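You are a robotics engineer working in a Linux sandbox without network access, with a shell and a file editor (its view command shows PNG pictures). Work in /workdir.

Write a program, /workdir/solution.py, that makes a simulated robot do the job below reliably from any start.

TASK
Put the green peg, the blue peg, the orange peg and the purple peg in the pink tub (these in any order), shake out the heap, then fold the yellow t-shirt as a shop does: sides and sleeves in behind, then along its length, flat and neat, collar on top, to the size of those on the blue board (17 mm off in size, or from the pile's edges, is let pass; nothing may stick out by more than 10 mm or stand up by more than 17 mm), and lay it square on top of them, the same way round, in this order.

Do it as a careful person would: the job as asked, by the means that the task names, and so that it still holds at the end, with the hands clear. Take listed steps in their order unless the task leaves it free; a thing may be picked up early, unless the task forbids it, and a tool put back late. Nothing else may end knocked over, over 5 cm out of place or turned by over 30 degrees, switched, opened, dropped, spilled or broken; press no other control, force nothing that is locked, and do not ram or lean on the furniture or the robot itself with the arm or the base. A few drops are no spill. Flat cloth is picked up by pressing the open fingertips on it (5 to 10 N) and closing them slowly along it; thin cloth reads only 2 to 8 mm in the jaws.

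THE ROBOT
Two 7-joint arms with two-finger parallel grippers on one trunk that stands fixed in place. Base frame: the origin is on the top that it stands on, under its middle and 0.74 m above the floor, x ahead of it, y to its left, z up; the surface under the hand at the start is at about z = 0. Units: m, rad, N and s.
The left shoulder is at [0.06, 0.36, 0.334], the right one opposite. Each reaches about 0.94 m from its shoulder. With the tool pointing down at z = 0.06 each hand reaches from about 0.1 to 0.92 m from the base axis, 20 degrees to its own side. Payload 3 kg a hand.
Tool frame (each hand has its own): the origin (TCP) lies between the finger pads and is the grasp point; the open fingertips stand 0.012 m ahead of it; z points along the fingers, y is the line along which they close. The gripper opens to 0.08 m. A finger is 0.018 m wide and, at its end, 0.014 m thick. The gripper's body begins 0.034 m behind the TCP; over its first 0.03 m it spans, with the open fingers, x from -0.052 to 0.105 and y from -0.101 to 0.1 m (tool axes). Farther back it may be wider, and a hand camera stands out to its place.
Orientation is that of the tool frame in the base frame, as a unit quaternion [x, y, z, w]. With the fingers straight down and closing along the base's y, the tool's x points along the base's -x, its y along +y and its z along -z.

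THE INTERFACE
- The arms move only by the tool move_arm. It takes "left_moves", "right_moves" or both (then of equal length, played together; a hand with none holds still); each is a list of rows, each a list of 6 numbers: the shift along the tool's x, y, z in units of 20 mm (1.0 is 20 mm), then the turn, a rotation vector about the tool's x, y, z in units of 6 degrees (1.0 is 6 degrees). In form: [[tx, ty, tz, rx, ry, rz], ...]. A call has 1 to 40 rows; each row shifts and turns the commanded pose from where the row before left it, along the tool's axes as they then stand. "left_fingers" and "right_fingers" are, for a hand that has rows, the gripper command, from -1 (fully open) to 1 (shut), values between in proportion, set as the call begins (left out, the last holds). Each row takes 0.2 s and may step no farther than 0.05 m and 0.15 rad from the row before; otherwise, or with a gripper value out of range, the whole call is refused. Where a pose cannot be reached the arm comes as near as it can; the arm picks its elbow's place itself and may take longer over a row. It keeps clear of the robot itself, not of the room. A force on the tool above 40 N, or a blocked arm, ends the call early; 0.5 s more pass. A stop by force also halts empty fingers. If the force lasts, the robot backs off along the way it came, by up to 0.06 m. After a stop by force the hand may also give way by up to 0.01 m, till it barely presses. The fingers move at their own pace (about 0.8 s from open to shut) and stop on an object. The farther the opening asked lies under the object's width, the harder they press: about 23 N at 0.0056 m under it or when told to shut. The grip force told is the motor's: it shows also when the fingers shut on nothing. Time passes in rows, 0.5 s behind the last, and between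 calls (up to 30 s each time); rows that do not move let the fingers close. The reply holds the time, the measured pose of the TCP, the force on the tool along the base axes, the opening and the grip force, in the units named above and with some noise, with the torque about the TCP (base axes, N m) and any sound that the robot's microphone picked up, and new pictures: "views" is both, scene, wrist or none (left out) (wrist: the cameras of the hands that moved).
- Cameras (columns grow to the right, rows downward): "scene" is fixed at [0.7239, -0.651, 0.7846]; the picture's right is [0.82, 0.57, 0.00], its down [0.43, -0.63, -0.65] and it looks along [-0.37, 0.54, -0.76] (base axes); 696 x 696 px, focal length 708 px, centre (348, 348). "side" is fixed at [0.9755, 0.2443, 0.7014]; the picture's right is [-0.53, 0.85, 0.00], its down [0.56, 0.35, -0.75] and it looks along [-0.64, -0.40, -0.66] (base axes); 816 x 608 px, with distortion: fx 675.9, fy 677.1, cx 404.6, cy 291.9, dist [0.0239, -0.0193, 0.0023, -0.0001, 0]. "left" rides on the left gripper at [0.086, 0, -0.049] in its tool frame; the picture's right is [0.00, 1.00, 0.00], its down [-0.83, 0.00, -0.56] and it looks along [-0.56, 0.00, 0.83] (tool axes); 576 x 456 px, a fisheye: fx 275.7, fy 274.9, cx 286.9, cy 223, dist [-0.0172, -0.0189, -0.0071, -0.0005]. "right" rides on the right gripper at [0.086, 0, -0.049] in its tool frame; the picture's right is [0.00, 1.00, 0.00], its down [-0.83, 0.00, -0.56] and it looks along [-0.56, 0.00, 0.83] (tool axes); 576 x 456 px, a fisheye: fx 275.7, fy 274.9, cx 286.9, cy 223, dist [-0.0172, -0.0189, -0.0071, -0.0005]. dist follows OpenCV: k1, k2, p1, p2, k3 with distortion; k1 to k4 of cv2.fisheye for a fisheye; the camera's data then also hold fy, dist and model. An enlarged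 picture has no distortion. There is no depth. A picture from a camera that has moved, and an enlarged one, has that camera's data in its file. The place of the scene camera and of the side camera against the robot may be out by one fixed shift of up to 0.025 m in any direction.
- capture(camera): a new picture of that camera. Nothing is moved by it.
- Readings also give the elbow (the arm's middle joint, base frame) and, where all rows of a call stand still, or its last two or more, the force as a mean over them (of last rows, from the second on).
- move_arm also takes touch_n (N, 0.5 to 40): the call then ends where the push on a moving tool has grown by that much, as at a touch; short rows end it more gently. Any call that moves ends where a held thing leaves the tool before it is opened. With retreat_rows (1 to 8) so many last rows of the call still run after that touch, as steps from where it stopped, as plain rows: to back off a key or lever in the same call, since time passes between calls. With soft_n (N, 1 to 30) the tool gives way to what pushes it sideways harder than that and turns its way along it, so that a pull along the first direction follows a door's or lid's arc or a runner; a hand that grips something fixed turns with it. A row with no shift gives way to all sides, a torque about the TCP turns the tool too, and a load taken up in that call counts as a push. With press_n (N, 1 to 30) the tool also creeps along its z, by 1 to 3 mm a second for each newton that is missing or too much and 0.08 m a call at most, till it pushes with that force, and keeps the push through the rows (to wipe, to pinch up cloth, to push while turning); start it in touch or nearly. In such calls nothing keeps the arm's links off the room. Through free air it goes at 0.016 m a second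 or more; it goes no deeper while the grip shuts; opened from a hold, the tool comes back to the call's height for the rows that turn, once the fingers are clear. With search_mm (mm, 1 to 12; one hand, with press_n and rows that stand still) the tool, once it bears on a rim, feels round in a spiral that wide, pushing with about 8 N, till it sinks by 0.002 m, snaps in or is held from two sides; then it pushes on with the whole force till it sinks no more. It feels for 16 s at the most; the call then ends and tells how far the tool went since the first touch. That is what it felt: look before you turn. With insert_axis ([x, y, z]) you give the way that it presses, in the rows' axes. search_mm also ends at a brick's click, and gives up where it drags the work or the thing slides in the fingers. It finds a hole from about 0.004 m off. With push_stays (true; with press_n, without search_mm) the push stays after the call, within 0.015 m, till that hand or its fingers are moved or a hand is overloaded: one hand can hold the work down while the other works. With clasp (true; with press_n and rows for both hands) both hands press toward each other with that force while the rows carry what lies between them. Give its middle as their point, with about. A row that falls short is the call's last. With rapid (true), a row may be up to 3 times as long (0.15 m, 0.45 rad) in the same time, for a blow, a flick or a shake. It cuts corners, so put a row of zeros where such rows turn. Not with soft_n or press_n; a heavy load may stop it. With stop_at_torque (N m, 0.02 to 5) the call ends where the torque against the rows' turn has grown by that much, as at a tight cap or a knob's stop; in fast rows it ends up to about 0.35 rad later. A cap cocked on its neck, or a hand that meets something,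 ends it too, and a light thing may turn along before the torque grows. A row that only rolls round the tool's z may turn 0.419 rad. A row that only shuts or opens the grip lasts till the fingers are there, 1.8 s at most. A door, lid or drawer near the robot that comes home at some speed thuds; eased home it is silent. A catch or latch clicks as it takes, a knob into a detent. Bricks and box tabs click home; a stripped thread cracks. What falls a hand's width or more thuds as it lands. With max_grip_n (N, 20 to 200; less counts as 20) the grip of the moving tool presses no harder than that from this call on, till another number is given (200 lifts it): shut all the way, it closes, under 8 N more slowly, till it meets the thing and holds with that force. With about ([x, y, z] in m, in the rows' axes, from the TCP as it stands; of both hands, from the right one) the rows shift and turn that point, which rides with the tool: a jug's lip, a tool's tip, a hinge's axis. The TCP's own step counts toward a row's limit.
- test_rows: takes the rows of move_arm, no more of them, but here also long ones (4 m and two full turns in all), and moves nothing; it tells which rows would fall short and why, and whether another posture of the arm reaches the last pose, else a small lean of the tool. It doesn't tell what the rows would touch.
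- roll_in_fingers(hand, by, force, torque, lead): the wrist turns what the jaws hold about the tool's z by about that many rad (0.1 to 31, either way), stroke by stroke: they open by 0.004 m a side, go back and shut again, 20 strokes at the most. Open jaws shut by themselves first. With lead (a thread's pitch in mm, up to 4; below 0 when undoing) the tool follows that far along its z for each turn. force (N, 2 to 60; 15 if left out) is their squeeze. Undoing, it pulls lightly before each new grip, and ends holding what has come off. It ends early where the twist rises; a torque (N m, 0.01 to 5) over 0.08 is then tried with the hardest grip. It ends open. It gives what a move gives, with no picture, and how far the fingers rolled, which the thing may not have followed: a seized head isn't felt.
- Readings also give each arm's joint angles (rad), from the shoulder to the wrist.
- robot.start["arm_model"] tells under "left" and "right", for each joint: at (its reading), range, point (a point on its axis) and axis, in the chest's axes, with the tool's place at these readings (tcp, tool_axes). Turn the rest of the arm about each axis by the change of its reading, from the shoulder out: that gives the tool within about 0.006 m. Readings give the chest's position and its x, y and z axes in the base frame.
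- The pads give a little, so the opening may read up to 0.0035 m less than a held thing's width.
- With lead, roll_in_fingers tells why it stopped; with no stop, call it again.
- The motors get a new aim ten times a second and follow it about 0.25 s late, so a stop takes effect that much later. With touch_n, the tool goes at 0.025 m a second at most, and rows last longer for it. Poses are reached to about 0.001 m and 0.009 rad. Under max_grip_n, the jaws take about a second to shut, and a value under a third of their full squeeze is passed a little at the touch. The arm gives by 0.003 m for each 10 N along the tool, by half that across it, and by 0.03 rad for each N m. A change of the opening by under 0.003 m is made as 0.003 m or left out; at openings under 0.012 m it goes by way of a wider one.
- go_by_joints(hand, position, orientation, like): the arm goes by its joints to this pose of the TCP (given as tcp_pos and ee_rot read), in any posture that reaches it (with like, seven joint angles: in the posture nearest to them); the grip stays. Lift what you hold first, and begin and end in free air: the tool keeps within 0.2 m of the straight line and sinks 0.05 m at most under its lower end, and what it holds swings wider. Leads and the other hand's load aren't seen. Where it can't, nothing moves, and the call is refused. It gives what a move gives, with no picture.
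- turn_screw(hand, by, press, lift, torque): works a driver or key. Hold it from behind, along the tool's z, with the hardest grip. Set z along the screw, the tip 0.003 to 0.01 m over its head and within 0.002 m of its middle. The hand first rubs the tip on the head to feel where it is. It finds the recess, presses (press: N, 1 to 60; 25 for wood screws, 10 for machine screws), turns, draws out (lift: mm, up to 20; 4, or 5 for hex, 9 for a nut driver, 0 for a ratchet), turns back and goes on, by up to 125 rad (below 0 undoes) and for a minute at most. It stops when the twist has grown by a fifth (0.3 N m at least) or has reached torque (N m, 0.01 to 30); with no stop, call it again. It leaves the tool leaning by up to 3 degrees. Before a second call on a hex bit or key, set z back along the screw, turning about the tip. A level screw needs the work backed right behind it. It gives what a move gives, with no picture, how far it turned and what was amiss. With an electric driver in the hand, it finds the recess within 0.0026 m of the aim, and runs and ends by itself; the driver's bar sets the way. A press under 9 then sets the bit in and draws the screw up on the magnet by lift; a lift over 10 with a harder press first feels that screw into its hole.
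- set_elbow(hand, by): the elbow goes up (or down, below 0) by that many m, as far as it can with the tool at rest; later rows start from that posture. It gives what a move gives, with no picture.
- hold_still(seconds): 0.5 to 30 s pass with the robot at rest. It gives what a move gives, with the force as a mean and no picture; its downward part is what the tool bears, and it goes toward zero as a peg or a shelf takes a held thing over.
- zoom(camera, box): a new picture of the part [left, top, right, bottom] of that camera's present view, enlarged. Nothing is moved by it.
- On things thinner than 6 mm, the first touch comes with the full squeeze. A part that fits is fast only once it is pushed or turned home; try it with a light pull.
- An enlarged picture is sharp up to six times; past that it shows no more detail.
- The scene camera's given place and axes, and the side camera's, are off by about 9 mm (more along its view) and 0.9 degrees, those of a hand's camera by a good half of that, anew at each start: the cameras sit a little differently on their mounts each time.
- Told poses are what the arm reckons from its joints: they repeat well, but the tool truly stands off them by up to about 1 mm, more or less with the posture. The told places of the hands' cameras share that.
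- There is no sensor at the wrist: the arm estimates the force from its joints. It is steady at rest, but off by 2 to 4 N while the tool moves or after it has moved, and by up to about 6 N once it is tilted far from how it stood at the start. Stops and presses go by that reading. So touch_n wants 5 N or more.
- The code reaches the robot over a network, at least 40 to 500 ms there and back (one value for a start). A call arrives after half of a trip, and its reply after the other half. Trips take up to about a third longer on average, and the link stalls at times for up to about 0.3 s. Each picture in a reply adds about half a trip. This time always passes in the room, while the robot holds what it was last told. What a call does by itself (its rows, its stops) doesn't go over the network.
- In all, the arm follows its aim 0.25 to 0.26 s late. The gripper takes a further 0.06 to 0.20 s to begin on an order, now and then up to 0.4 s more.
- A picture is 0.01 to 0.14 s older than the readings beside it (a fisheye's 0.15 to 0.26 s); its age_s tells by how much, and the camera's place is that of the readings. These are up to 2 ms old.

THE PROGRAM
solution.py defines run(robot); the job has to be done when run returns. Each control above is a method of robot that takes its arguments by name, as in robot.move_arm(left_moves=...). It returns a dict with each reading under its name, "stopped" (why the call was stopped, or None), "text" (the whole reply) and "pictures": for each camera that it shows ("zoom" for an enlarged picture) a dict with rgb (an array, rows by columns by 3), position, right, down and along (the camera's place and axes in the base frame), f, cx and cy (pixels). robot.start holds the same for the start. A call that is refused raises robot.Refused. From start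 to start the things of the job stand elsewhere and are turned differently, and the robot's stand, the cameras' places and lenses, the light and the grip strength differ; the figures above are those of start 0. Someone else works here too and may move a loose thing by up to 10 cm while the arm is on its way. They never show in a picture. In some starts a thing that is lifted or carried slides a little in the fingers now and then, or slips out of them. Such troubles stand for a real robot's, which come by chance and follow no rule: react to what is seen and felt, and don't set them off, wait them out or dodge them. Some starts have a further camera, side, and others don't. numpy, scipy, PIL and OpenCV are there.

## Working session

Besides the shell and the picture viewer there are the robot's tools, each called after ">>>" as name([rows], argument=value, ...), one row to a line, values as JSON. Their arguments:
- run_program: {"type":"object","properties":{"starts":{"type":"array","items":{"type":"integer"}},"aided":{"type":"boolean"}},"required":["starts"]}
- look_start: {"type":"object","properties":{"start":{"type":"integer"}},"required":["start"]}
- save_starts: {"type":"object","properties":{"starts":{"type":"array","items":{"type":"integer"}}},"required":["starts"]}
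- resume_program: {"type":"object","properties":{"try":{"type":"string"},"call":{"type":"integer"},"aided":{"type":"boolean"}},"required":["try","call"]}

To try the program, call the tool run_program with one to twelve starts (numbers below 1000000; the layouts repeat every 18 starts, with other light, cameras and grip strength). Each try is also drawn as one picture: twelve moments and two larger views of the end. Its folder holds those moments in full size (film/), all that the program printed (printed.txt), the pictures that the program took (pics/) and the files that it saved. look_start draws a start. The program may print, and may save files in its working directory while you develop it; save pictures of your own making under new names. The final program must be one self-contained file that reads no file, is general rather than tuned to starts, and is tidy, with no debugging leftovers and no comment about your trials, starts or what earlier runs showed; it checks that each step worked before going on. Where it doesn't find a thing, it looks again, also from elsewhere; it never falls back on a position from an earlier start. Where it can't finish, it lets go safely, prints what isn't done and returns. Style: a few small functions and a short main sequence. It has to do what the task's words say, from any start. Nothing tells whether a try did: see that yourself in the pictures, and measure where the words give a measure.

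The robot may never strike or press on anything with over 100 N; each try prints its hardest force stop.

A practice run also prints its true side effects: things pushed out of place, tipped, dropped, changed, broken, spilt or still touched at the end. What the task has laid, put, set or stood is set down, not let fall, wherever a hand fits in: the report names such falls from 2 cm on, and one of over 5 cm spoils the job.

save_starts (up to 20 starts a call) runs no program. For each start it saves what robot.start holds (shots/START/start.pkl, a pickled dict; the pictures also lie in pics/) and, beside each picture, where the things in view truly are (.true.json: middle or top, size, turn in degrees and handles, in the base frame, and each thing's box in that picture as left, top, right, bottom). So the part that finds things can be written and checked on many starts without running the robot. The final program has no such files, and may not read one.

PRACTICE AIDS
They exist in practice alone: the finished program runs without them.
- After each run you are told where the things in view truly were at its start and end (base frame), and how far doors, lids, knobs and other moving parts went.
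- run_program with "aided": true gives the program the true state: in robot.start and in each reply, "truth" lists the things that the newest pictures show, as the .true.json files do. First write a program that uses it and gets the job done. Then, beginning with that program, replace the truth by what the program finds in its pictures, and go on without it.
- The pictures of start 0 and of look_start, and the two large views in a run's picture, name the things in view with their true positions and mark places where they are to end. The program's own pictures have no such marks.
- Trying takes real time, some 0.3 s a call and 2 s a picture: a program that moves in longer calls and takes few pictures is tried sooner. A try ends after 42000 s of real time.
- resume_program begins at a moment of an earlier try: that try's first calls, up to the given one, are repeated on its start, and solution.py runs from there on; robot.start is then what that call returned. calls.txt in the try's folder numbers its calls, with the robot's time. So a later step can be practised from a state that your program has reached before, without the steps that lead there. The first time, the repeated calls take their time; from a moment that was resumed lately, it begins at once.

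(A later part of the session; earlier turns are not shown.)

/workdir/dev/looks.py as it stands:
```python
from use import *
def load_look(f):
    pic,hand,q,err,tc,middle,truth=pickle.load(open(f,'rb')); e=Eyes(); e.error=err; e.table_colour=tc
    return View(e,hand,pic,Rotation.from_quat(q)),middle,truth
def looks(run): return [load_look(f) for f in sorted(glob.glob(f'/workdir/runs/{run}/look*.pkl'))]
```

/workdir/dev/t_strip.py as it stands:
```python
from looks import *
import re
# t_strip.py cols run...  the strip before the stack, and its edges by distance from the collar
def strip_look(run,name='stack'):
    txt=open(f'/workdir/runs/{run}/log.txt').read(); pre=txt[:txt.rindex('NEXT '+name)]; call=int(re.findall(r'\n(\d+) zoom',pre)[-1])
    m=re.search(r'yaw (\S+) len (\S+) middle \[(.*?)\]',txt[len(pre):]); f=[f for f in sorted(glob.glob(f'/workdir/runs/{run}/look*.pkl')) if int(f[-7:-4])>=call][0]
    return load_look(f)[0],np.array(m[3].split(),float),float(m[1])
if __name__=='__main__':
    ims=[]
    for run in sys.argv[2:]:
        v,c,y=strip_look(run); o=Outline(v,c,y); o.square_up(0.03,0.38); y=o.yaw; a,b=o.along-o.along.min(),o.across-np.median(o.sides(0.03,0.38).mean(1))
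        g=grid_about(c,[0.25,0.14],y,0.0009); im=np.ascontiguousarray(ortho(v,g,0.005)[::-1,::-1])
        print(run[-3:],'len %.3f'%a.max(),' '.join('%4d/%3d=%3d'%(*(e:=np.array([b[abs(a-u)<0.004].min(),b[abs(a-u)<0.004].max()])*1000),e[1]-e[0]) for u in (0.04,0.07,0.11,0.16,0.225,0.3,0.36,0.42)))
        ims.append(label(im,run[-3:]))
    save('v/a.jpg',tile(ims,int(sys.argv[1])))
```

>>> run_program(starts=[432,433,443,446,444,448,438,437,435,440,445,434])

```text
start 432: the program ran to its end; ended at 428 s after 140 calls; force stops 0; side effects: none; picture: runs/040_start432/film.png
truly, at the start (base frame, m): green peg middle [0.622, 0.008, 0.009], turned 157.0 degrees; tub top [0.553, -0.319, 0.004], turned 114.0 degrees; blue peg middle [0.556, 0.096, 0.009], turned 135.0 degrees; orange peg middle [0.479, 0.177, 0.009], turned 149.0 degrees; purple peg middle [0.545, -0.037, 0.009], turned -84.0 degrees; yellow t-shirt middle [0.464, -0.528, 0.032], its own corners (two of the hem, then the upper outer ends) [[0.522, -0.473, 0.001], [0.471, -0.526, 0.001], [0.362, -0.484, 0.001], [0.555, -0.551, 0.001]], the middle of its top edge [0.385, -0.565, 0.005], 21% lying open; pink tub middle [0.553, -0.319, 0.028], turned 114.0 degrees; washing basin middle [0.765, -0.215, 0.03], turned 133.0 degrees; folded white t-shirt middle [0.262, 0.258, 0.039], turned 135.0 degrees
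truly, at the end (base frame, m): green peg middle [0.533, -0.313, 0.013], turned 68.0 degrees; tub top [0.553, -0.319, 0.004], turned 114.0 degrees; blue peg middle [0.565, -0.326, 0.013], turned 69.0 degrees; orange peg middle [0.545, -0.34, 0.03], turned 158.0 degrees; purple peg middle [0.554, -0.304, 0.03], turned -21.0 degrees; yellow t-shirt middle [0.267, 0.261, 0.061], its own corners (two of the hem, then the upper outer ends) [[0.237, 0.144, 0.054], [0.186, 0.22, 0.054], [0.241, 0.247, 0.058], [0.211, 0.261, 0.067]], the middle of its top edge [0.188, 0.18, 0.051], 28% lying open; pink tub middle [0.553, -0.319, 0.028], turned 114.0 degrees
u -118 110 v -90 108 
ease [  1. -15.]
u -118 110 v -98 100 
Done.
calls 140 real 2721

start 433: the program ran to its end; ended at 413 s after 143 calls; force stops 0; side effects: none; picture: runs/040_start433/film.png
truly, at the start (base frame, m): green peg middle [0.619, 0.007, 0.009], turned 138.0 degrees; tub top [0.568, -0.321, 0.004], turned 136.0 degrees; blue peg middle [0.549, 0.101, 0.009], turned 73.0 degrees; orange peg middle [0.454, 0.172, 0.009], turned 146.0 degrees; purple peg middle [0.484, -0.02, 0.009], turned 153.0 degrees; yellow t-shirt middle [0.485, -0.524, 0.032], its own corners (two of the hem, then the upper outer ends) [[0.552, -0.481, 0.001], [0.492, -0.523, 0.001], [0.394, -0.46, 0.001], [0.57, -0.565, 0.001]], the middle of its top edge [0.4, -0.544, 0.005], 21% lying open; pink tub middle [0.568, -0.321, 0.028], turned 136.0 degrees; washing basin middle [0.732, -0.226, 0.03], turned 135.0 degrees
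truly, at the end (base frame, m): green peg middle [0.551, -0.315, 0.013], turned 90.0 degrees; tub top [0.568, -0.321, 0.004], turned 136.0 degrees; blue peg middle [0.588, -0.323, 0.013], turned 91.0 degrees; orange peg middle [0.572, -0.339, 0.03], turned 179.0 degrees; purple peg middle [0.571, -0.302, 0.03], turned -179.0 degrees; yellow t-shirt middle [0.214, 0.231, 0.061], its own corners (two of the hem, then the upper outer ends) [[0.223, 0.131, 0.053], [0.157, 0.173, 0.053], [0.194, 0.192, 0.066], [0.163, 0.212, 0.067]], the middle of its top edge [0.176, 0.119, 0.051], 30% lying open; pink tub middle [0.568, -0.321, 0.028], turned 136.0 degrees
u -110 124 v -106 94 
ease [-17.  10.]
u -118 120 v -104 94 
Done.
calls 143 real 2470

start 443: the program ran to its end; ended at 392 s after 117 calls; force stops 0; side effects: none; picture: runs/040_start443/film.png
truly, at the start (base frame, m): green peg middle [0.618, 0.0, 0.009], turned 135.0 degrees; tub top [0.564, -0.328, 0.004], turned 144.0 degrees; blue peg middle [0.539, 0.123, 0.009], turned 24.0 degrees; orange peg middle [0.481, -0.003, 0.009], turned -164.0 degrees; purple peg middle [0.523, -0.102, 0.009], turned 113.0 degrees; yellow t-shirt middle [0.49, -0.533, 0.032], its own corners (two of the hem, then the upper outer ends) [[0.514, -0.458, 0.001], [0.495, -0.528, 0.001], [0.38, -0.545, 0.001], [0.581, -0.509, 0.001]], the middle of its top edge [0.439, -0.604, 0.005], 21% lying open; pink tub middle [0.564, -0.328, 0.028], turned 144.0 degrees; washing basin middle [0.726, -0.218, 0.03], turned 136.0 degrees
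truly, at the end (base frame, m): green peg middle [0.549, -0.32, 0.013], turned 99.0 degrees; tub top [0.568, -0.326, 0.004], turned 145.0 degrees; blue peg middle [0.587, -0.315, 0.013], turned 100.0 degrees; orange peg middle [0.576, -0.339, 0.03], turned -170.0 degrees; purple peg middle [0.564, -0.306, 0.03], turned -174.0 degrees; yellow t-shirt middle [0.218, 0.218, 0.063], its own corners (two of the hem, then the upper outer ends) [[0.218, 0.149, 0.054], [0.166, 0.152, 0.054], [0.205, 0.173, 0.057], [0.194, 0.19, 0.078]], the middle of its top edge [0.178, 0.105, 0.051], 28% lying open; pink tub middle [0.568, -0.326, 0.028], turned 145.0 degrees
u -116 124 v -98 94 
Done.
calls 117 real 2248

start 446: the program ran to its end; ended at 406 s after 128 calls; force stops 0; side effects: none; picture: runs/040_start446/film.png
truly, at the start (base frame, m): green peg middle [0.536, -0.06, 0.009], turned 125.0 degrees; tub top [0.494, -0.379, 0.004], turned 124.0 degrees; blue peg middle [0.481, 0.031, 0.009], turned 129.0 degrees; orange peg middle [0.395, 0.098, 0.009], turned 151.0 degrees; purple peg middle [0.494, -0.089, 0.009], turned 128.0 degrees; yellow t-shirt middle [0.437, -0.622, 0.032], its own corners (two of the hem, then the upper outer ends) [[0.492, -0.565, 0.001], [0.444, -0.62, 0.001], [0.333, -0.584, 0.001], [0.53, -0.641, 0.001]], the middle of its top edge [0.361, -0.664, 0.005], 21% lying open; pink tub middle [0.494, -0.379, 0.028], turned 124.0 degrees; washing basin middle [0.692, -0.261, 0.03], turned 135.0 degrees
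truly, at the end (base frame, m): green peg middle [0.475, -0.376, 0.013], turned 78.0 degrees; tub top [0.494, -0.379, 0.004], turned 124.0 degrees; blue peg middle [0.509, -0.379, 0.013], turned 76.0 degrees; orange peg middle [0.491, -0.4, 0.03], turned 168.0 degrees; purple peg middle [0.497, -0.365, 0.03], turned 170.0 degrees; yellow t-shirt middle [0.18, 0.187, 0.061], its own corners (two of the hem, then the upper outer ends) [[0.15, 0.09, 0.057], [0.102, 0.149, 0.051], [0.156, 0.161, 0.057], [0.131, 0.185, 0.065]], the middle of its top edge [0.109, 0.104, 0.051], 28% lying open; pink tub middle [0.494, -0.379, 0.028], turned 124.0 degrees
truly, parts that move: brown carton back bottom flap turns from 90 (shut) to 0 (open) degrees: 0 at the start, 0 to 0 on the way, 0 at the end; brown carton front bottom flap turns from 90 (shut) to 0 (open) degrees: 0 at the start, 0 to 0 on the way, 0 at the end; brown carton left bottom flap turns from 90 (shut) to 0 (open) degrees: 0 at the start, 0 to 0 on the way, 0 at the end
u -105 124 v -96 96 
ease [-22.   0.]
u -119 114 v -96 98 
Done.
calls 128 real 2472

start 444: the program ran to its end; ended at 403 s after 136 calls; force stops 0; side effects: none; picture: runs/040_start444/film.png
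truly, at the start (base frame, m): green peg middle [0.612, 0.007, 0.009], turned 130.0 degrees; tub top [0.595, -0.343, 0.004], turned 138.0 degrees; blue peg middle [0.549, 0.079, 0.009], turned 134.0 degrees; orange peg middle [0.504, 0.159, 0.009], turned 116.0 degrees; purple peg middle [0.48, -0.018, 0.009], turned 150.0 degrees; yellow t-shirt middle [0.51, -0.508, 0.032], its own corners (two of the hem, then the upper outer ends) [[0.561, -0.447, 0.001], [0.517, -0.505, 0.001], [0.404, -0.475, 0.001], [0.604, -0.52, 0.001]], the middle of its top edge [0.436, -0.553, 0.005], 21% lying open; pink tub middle [0.595, -0.343, 0.028], turned 138.0 degrees; washing basin middle [0.737, -0.17, 0.03], turned 144.0 degrees
truly, at the end (base frame, m): green peg middle [0.575, -0.336, 0.013], turned 90.0 degrees; tub top [0.595, -0.343, 0.004], turned 138.0 degrees; blue peg middle [0.611, -0.343, 0.013], turned 89.0 degrees; orange peg middle [0.599, -0.363, 0.03], turned -175.0 degrees; purple peg middle [0.595, -0.325, 0.03], turned -177.0 degrees; yellow t-shirt middle [0.237, 0.206, 0.063], its own corners (two of the hem, then the upper outer ends) [[0.208, 0.122, 0.055], [0.173, 0.162, 0.051], [0.209, 0.183, 0.069], [0.177, 0.214, 0.07]], the middle of its top edge [0.151, 0.135, 0.051], 26% lying open; pink tub middle [0.595, -0.343, 0.028], turned 138.0 degrees
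u -111 120 v -90 95 
ease [-13.  -5.]
u -118 116 v -90 91 
Done.
calls 136 real 2410

start 448: the program ran to its end; ended at 382 s after 132 calls; force stops 1, the hardest at 40 N; side effects: none; picture: runs/040_start448/film.png
truly, at the start (base frame, m): green peg middle [0.611, 0.022, 0.009], turned 137.0 degrees; tub top [0.587, -0.328, 0.004], turned 129.0 degrees; blue peg middle [0.546, 0.091, 0.009], turned 153.0 degrees; orange peg middle [0.495, 0.165, 0.009], turned 122.0 degrees; purple peg middle [0.476, -0.064, 0.009], turned 123.0 degrees; yellow t-shirt middle [0.49, -0.551, 0.032], its own corners (two of the hem, then the upper outer ends) [[0.546, -0.494, 0.001], [0.497, -0.549, 0.001], [0.387, -0.511, 0.001], [0.583, -0.57, 0.001]], the middle of its top edge [0.413, -0.591, 0.005], 21% lying open; pink tub middle [0.587, -0.328, 0.028], turned 129.0 degrees; washing basin middle [0.749, -0.178, 0.03], turned 142.0 degrees
truly, at the end (base frame, m): green peg middle [0.572, -0.322, 0.013], turned 76.0 degrees; tub top [0.587, -0.328, 0.004], turned 129.0 degrees; blue peg middle [0.605, -0.329, 0.013], turned 84.0 degrees; orange peg middle [0.583, -0.349, 0.03], turned 173.0 degrees; purple peg middle [0.59, -0.312, 0.03], turned 174.0 degrees; yellow t-shirt middle [0.242, 0.23, 0.065], its own corners (two of the hem, then the upper outer ends) [[0.282, 0.124, 0.051], [0.18, 0.209, 0.051], [0.256, 0.176, 0.056], [0.215, 0.203, 0.071]], the middle of its top edge [0.186, 0.12, 0.051], 28% lying open; pink tub middle [0.587, -0.328, 0.028], turned 129.0 degrees
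Looking again: a move was stopped: stopped in row 7 (left hand): the force on the tool passed its limit at 40 N (the readings are from after the stop); the commanded pose is now the measured one.
u -98 122 v -90 100 
ease [-30.  -9.]
u -114 114 v -94 98 
Done.
calls 132 real 2632

start 438: the program ran to its end; ended at 373 s after 129 calls; force stops 0; side effects: none; picture: runs/040_start438/film.png
truly, at the start (base frame, m): green peg middle [0.616, 0.001, 0.009], turned -47.0 degrees; tub top [0.553, -0.306, 0.004], turned 157.0 degrees; blue peg middle [0.559, 0.077, 0.009], turned 140.0 degrees; orange peg middle [0.482, 0.179, 0.009], turned 121.0 degrees; purple peg middle [0.516, -0.062, 0.009], turned -93.0 degrees; yellow t-shirt middle [0.525, -0.53, 0.032], its own corners (two of the hem, then the upper outer ends) [[0.579, -0.472, 0.001], [0.532, -0.528, 0.001], [0.421, -0.493, 0.001], [0.618, -0.548, 0.001]], the middle of its top edge [0.448, -0.572, 0.005], 21% lying open; pink tub middle [0.553, -0.306, 0.028], turned 157.0 degrees; washing basin middle [0.736, -0.202, 0.03], turned 133.0 degrees; folded white t-shirt middle [0.264, 0.242, 0.039], turned 138.0 degrees
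truly, at the end (base frame, m): green peg middle [0.55, -0.283, 0.013], turned 21.0 degrees; tub top [0.553, -0.305, 0.004], turned 157.0 degrees; blue peg middle [0.56, -0.316, 0.013], turned -156.0 degrees; orange peg middle [0.532, -0.311, 0.03], turned 112.0 degrees; purple peg middle [0.567, -0.298, 0.03], turned -67.0 degrees; yellow t-shirt middle [0.269, 0.252, 0.062], its own corners (two of the hem, then the upper outer ends) [[0.219, 0.168, 0.054], [0.198, 0.207, 0.055], [0.228, 0.25, 0.061], [0.211, 0.248, 0.072]], the middle of its top edge [0.196, 0.16, 0.051], 28% lying open; pink tub middle [0.553, -0.305, 0.028], turned 157.0 degrees
u -112 122 v -106 88 
ease [-13.  15.]
u -116 116 v -98 96 
Done.
calls 129 real 2395

start 437: the program ran to its end; ended at 431 s after 140 calls; force stops 0; side effects: none; picture: runs/040_start437/film.png
truly, at the start (base frame, m): green peg middle [0.662, 0.051, 0.009], turned -7.0 degrees; tub top [0.366, -0.13, 0.004], turned 103.0 degrees; blue peg middle [0.653, 0.136, 0.009], turned 80.0 degrees; orange peg middle [0.647, 0.281, 0.009], turned 115.0 degrees; purple peg middle [0.489, 0.083, 0.009], turned 91.0 degrees; yellow t-shirt middle [0.194, -0.167, 0.032], its own corners (two of the hem, then the upper outer ends) [[0.274, -0.163, 0.001], [0.201, -0.17, 0.001], [0.144, -0.068, 0.001], [0.25, -0.244, 0.001]], the middle of its top edge [0.11, -0.145, 0.005], 21% lying open; washing basin middle [0.584, -0.163, 0.03], turned 97.0 degrees; pink tub middle [0.366, -0.13, 0.028], turned 103.0 degrees; folded white t-shirt middle [0.543, 0.566, 0.039], turned 73.0 degrees; folded red t-shirt middle [0.545, 0.562, 0.018], turned 71.0 degrees; laundry board middle [0.545, 0.562, 0.004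], turned 72.0 degrees
truly, at the end (base frame, m): green peg middle [0.375, -0.113, 0.013], turned -30.0 degrees; tub top [0.366, -0.13, 0.004], turned 103.0 degrees; blue peg middle [0.358, -0.144, 0.013], turned 148.0 degrees; orange peg middle [0.345, -0.122, 0.03], turned 58.0 degrees; purple peg middle [0.376, -0.14, 0.03], turned 58.0 degrees; yellow t-shirt middle [0.561, 0.561, 0.062], its own corners (two of the hem, then the upper outer ends) [[0.479, 0.542, 0.052], [0.494, 0.616, 0.053], [0.534, 0.591, 0.06], [0.548, 0.528, 0.066]], the middle of its top edge [0.443, 0.599, 0.052], 29% lying open; folded white t-shirt middle [0.545, 0.568, 0.039], turned 73.0 degrees; folded red t-shirt middle [0.547, 0.564, 0.018], turned 70.0 degrees; laundry board middle [0.547, 0.565, 0.004], turned 72.0 degrees
u -96 126 v -95 94 
ease [-34.   2.]
u -115 122 v -95 94 
Done.
calls 140 real 2442

start 435: the program ran to its end; ended at 333 s after 116 calls; force stops 0; side effects: none; picture: runs/040_start435/film.png
truly, at the start (base frame, m): green peg middle [0.543, -0.052, 0.009], turned 146.0 degrees; tub top [0.489, -0.373, 0.004], turned 153.0 degrees; blue peg middle [0.47, 0.006, 0.009], turned 152.0 degrees; orange peg middle [0.388, 0.094, 0.009], turned 28.0 degrees; purple peg middle [0.477, -0.124, 0.009], turned 151.0 degrees; yellow t-shirt middle [0.453, -0.627, 0.032], its own corners (two of the hem, then the upper outer ends) [[0.504, -0.566, 0.001], [0.46, -0.625, 0.001], [0.347, -0.595, 0.001], [0.546, -0.64, 0.001]], the middle of its top edge [0.378, -0.672, 0.005], 21% lying open; washing basin middle [0.679, -0.221, 0.03], turned 135.0 degrees; pink tub middle [0.489, -0.373, 0.028], turned 153.0 degrees
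truly, at the end (base frame, m): green peg middle [0.48, -0.354, 0.013], turned -161.0 degrees; tub top [0.489, -0.373, 0.004], turned 153.0 degrees; blue peg middle [0.495, -0.387, 0.013], turned -161.0 degrees; orange peg middle [0.469, -0.377, 0.03], turned 105.0 degrees; purple peg middle [0.505, -0.367, 0.03], turned 110.0 degrees; yellow t-shirt middle [0.177, 0.164, 0.063], its own corners (two of the hem, then the upper outer ends) [[0.135, 0.107, 0.051], [0.088, 0.154, 0.055], [0.141, 0.165, 0.058], [0.137, 0.153, 0.075]], the middle of its top edge [0.073, 0.117, 0.051], 29% lying open; pink tub middle [0.489, -0.373, 0.028], turned 153.0 degrees
u -112 120 v -100 102 
Done.
calls 116 real 1919

start 440: the program ran to its end; ended at 352 s after 119 calls; force stops 0; side effects: none; picture: runs/040_start440/film.png
truly, at the start (base frame, m): green peg middle [0.554, -0.034, 0.009], turned 163.0 degrees; tub top [0.528, -0.419, 0.004], turned 135.0 degrees; blue peg middle [0.456, 0.02, 0.009], turned 153.0 degrees; orange peg middle [0.405, 0.092, 0.009], turned -16.0 degrees; purple peg middle [0.406, -0.145, 0.009], turned 0.0 degrees; yellow t-shirt middle [0.464, -0.606, 0.032], its own corners (two of the hem, then the upper outer ends) [[0.518, -0.548, 0.001], [0.471, -0.604, 0.001], [0.359, -0.569, 0.001], [0.557, -0.623, 0.001]], the middle of its top edge [0.387, -0.648, 0.005], 21% lying open; pink tub middle [0.528, -0.419, 0.028], turned 135.0 degrees; washing basin middle [0.732, -0.313, 0.03], turned 135.0 degrees
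truly, at the end (base frame, m): green peg middle [0.527, -0.399, 0.013], turned -180.0 degrees; tub top [0.528, -0.419, 0.004], turned 135.0 degrees; blue peg middle [0.528, -0.435, 0.013], turned -178.0 degrees; orange peg middle [0.505, -0.417, 0.03], turned -89.0 degrees; purple peg middle [0.542, -0.421, 0.03], turned -89.0 degrees; yellow t-shirt middle [0.179, 0.153, 0.063], its own corners (two of the hem, then the upper outer ends) [[0.121, 0.085, 0.055], [0.091, 0.14, 0.052], [0.148, 0.147, 0.059], [0.145, 0.169, 0.067]], the middle of its top edge [0.074, 0.113, 0.051], 27% lying open; pink tub middle [0.528, -0.419, 0.028], turned 135.0 degrees
u -114 112 v -96 94 
Done.
calls 119 real 2011

start 445: the program ran to its end; ended at 404 s after 136 calls; force stops 0; side effects: none; picture: runs/040_start445/film.png
truly, at the start (base frame, m): green peg middle [0.635, 0.015, 0.009], turned 168.0 degrees; tub top [0.561, -0.334, 0.004], turned 138.0 degrees; blue peg middle [0.575, 0.07, 0.009], turned 82.0 degrees; orange peg middle [0.48, 0.144, 0.009], turned 126.0 degrees; purple peg middle [0.583, -0.033, 0.009], turned 155.0 degrees; yellow t-shirt middle [0.498, -0.54, 0.032], its own corners (two of the hem, then the upper outer ends) [[0.566, -0.501, 0.001], [0.505, -0.54, 0.001], [0.409, -0.474, 0.001], [0.581, -0.584, 0.001]], the middle of its top edge [0.412, -0.558, 0.005], 21% lying open; pink tub middle [0.561, -0.334, 0.028], turned 138.0 degrees; washing basin middle [0.726, -0.208, 0.03], turned 139.0 degrees
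truly, at the end (base frame, m): green peg middle [0.541, -0.335, 0.013], turned 90.0 degrees; tub top [0.561, -0.334, 0.004], turned 138.0 degrees; blue peg middle [0.575, -0.336, 0.013], turned 88.0 degrees; orange peg middle [0.56, -0.355, 0.03], turned -178.0 degrees; purple peg middle [0.561, -0.318, 0.03], turned -177.0 degrees; yellow t-shirt middle [0.243, 0.248, 0.06], its own corners (two of the hem, then the upper outer ends) [[0.225, 0.174, 0.051], [0.16, 0.2, 0.053], [0.231, 0.187, 0.063], [0.199, 0.217, 0.063]], the middle of its top edge [0.225, 0.133, 0.051], 30% lying open; pink tub middle [0.561, -0.334, 0.028], turned 138.0 degrees
u -102 126 v -107 100 
ease [-29.   5.]
u -116 123 v -106 100 
Done.
calls 136 real 2348

start 434: the program ran to its end; ended at 377 s after 115 calls; force stops 0; side effects: none; picture: runs/040_start434/film.png
truly, at the start (base frame, m): green peg middle [0.625, 0.03, 0.009], turned 109.0 degrees; tub top [0.584, -0.331, 0.004], turned 142.0 degrees; blue peg middle [0.423, -0.004, 0.009], turned -14.0 degrees; orange peg middle [0.475, 0.162, 0.009], turned 157.0 degrees; purple peg middle [0.534, -0.005, 0.009], turned 109.0 degrees; yellow t-shirt middle [0.521, -0.531, 0.032], its own corners (two of the hem, then the upper outer ends) [[0.567, -0.466, 0.001], [0.527, -0.528, 0.001], [0.412, -0.508, 0.001], [0.615, -0.536, 0.001]], the middle of its top edge [0.45, -0.583, 0.005], 20% lying open; pink tub middle [0.584, -0.331, 0.028], turned 142.0 degrees; washing basin middle [0.795, -0.237, 0.03], turned 134.0 degrees; folded white t-shirt middle [0.23, 0.206, 0.039], turned 126.0 degrees; folded red t-shirt middle [0.23, 0.209, 0.018], turned 123.0 degrees
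truly, at the end (base frame, m): green peg middle [0.563, -0.332, 0.013], turned 96.0 degrees; tub top [0.584, -0.331, 0.004], turned 142.0 degrees; blue peg middle [0.599, -0.327, 0.013], turned -83.0 degrees; orange peg middle [0.589, -0.347, 0.03], turned -172.0 degrees; purple peg middle [0.584, -0.317, 0.03], turned -172.0 degrees; yellow t-shirt middle [0.239, 0.216, 0.062], its own corners (two of the hem, then the upper outer ends) [[0.21, 0.129, 0.06], [0.163, 0.194, 0.052], [0.215, 0.21, 0.058], [0.189, 0.218, 0.065]], the middle of its top edge [0.141, 0.148, 0.051], 28% lying open; pink tub middle [0.584, -0.331, 0.028], turned 142.0 degrees
u -118 116 v -96 98 
Done.
calls 115 real 2210
```

```bash
cd /workdir; cat dev/t_seq.py; cat dev/t_fin.py; cat dev/t_stat.py; ls runs/040_start432 runs/040_start432/film; ls runs/040_start432/pics | tail -20
```

```text
from looks import *
import re
# t_seq.py run... : all looks after the lay, in the pile's frame
ims=[]
for run in sys.argv[2:]:
    txt=open(f'/workdir/runs/{run}/log.txt').read(); st=txt[txt.rindex('NEXT stack'):]
    m=re.findall(r'PILE \[(.*?)\] \[(.*?)\] (\S+)',st[:st.index('PLAN')])[-1]; c,y=np.array(m[0].split(),float),float(m[2])
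    first=int(re.findall(r'\n(\d+) move_arm \S*lay_down',st)[-1]) if 'lay_down' in st else 0
    for f in sorted(glob.glob(f'/workdir/runs/{run}/look*.pkl')):
        if int(f[-7:-4])<first: continue
        v=load_look(f)[0]; g=grid_about(c,0.16,y,0.16/200); im=np.ascontiguousarray(ortho(v,g,0.066)[::-1,::-1]); s=200/0.16
        cv2.rectangle(im,(int(200-.0945*s),int(200-.1145*s)),(int(200+.0945*s),int(200+.1145*s)),(255,0,0),1)
        ims.append(label(im,run[-3:]+' '+f[-7:-4]))
save('v/a.jpg',tile(ims,int(sys.argv[1])))
from looks import *
import re
# t_fin.py cols run...  ortho of the faults look in the frame of the pile as last measured before the stack
def final_look(run):
    txt=open(f'/workdir/runs/{run}/log.txt').read(); call=int(re.findall(r'\n(\d+) zoom (?:dev_faults/)?faults',txt)[-1]); pre=txt[:txt.rindex('faults/look_saved')]
    m=re.findall(r'PILE \[(.*?)\] \[(.*?)\] (\S+)',pre)[-1]; f=[f for f in sorted(glob.glob(f'/workdir/runs/{run}/look*.pkl')) if int(f[-7:-4])>=call][0]
    return load_look(f)[0],np.array(m[0].split(),float),float(m[2])
if __name__=='__main__':
    ims=[]
    for run in sys.argv[2:]:
        v,c,y=final_look(run); g=grid_about(c,0.16,y,0.16/220); im=np.ascontiguousarray(ortho(v,g,0.066)[::-1,::-1]); s=220/0.16
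        cv2.rectangle(im,(int(220-.0945*s),int(220-.1145*s)),(int(220+.0945*s),int(220+.1145*s)),(255,0,0),1)
        o=Outline(v,c,y,0.066); a,b=o.along-o.axes[0]@c,o.across-o.axes[1]@c
        print(run,'u %.3f %.3f'%(a.min(),a.max()),'v',[(np.array([b[abs(a-u)<0.004].min(),b[abs(a-u)<0.004].max()])*1000).round().astype(int).tolist() for u in (-0.08,-0.05,0,0.05,0.09)])
        ims.append(label(im,run[-3:]))
    save('v/a.jpg',tile(ims,int(sys.argv[1])))
from t_fin import *
from t_strip import strip_look
import ast,os
rows=[]
for d in sorted(glob.glob('/workdir/runs/03[3-9]_start*')+glob.glob('/workdir/runs/04*_start*')):
    run=os.path.basename(d)
    try: v,c,y=final_look(run)
    except Exception as e: continue
    txt=open(d+'/log.txt').read(); st=txt[txt.rindex('NEXT stack'):]
    try: o=Outline(v,c,y,0.066)
    except Exception: continue
    a,b=o.along-o.axes[0]@c,o.across-o.axes[1]@c
    def e(u):
        m=abs(a-u)<0.004
        return (np.array([b[m].min(),b[m].max()])*1000) if m.any() else np.array([0,0])
    g=grid_about(c,0.16,y); blue=opened(v.shows(g,0.066,'blue')==1,1); P=(g[blue]-c)@o.axes.T
    L=ast.literal_eval(re.search(r'\n\s+left (\[\[.*)',st)[1]); R=ast.literal_eval(re.search(r'\n\s+right (\[\[.*)',st)[1])
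    slen=float(re.search(r'len (\S+)',st)[1])
    rows.append((int(run.split('start')[1])%18,run[:3],run[-3:],'u %4d %4d fish %4d %4d|sh %4d %4d mid %4d %4d fold %4d %4d| len %.3f'%(a.min()*1000,a.max()*1000,P[:,0].mean()*1000,P[:,1].mean()*1000,*e(-0.065),*e(0),*e(0.085),slen),'Ly',[round(wrap(p[3]-y+90)) for p in L[9:15]],'Lp',[p[4] for p in L[9:15]],'Lr',[p[5] for p in L[9:13]],'Rp',[p[4] for p in R[9:13]]))
for r in sorted(rows): print('L%-2d'%r[0],*[str(x).replace(', ',',') for x in r[1:]])
runs/040_start432:
calls.txt
film
film.png
log.txt
look042.pkl
look044.pkl
look053.pkl
look068.pkl
look079.pkl
look088.pkl
look098.pkl
look101.pkl
look125.pkl
look139.pkl
pics
printed.txt
solution.py

runs/040_start432/film:
00_0s.png
01_37s.png
02_55s.png
03_81s.png
04_113s.png
05_144s.png
06_185s.png
07_236s.png
08_299s.png
09_334s.png
10_349s.png
11_428s.png
142_scene.json
142_scene.png
143_left.json
143_left.png
143_right.json
143_right.png
143_scene.json
143_scene.png
154_left.json
154_left.png
154_right.json
154_right.png
155_zoom.json
155_zoom.png
170_left.json
170_left.png
170_right.json
170_right.png
171_zoom.json
171_zoom.png
```

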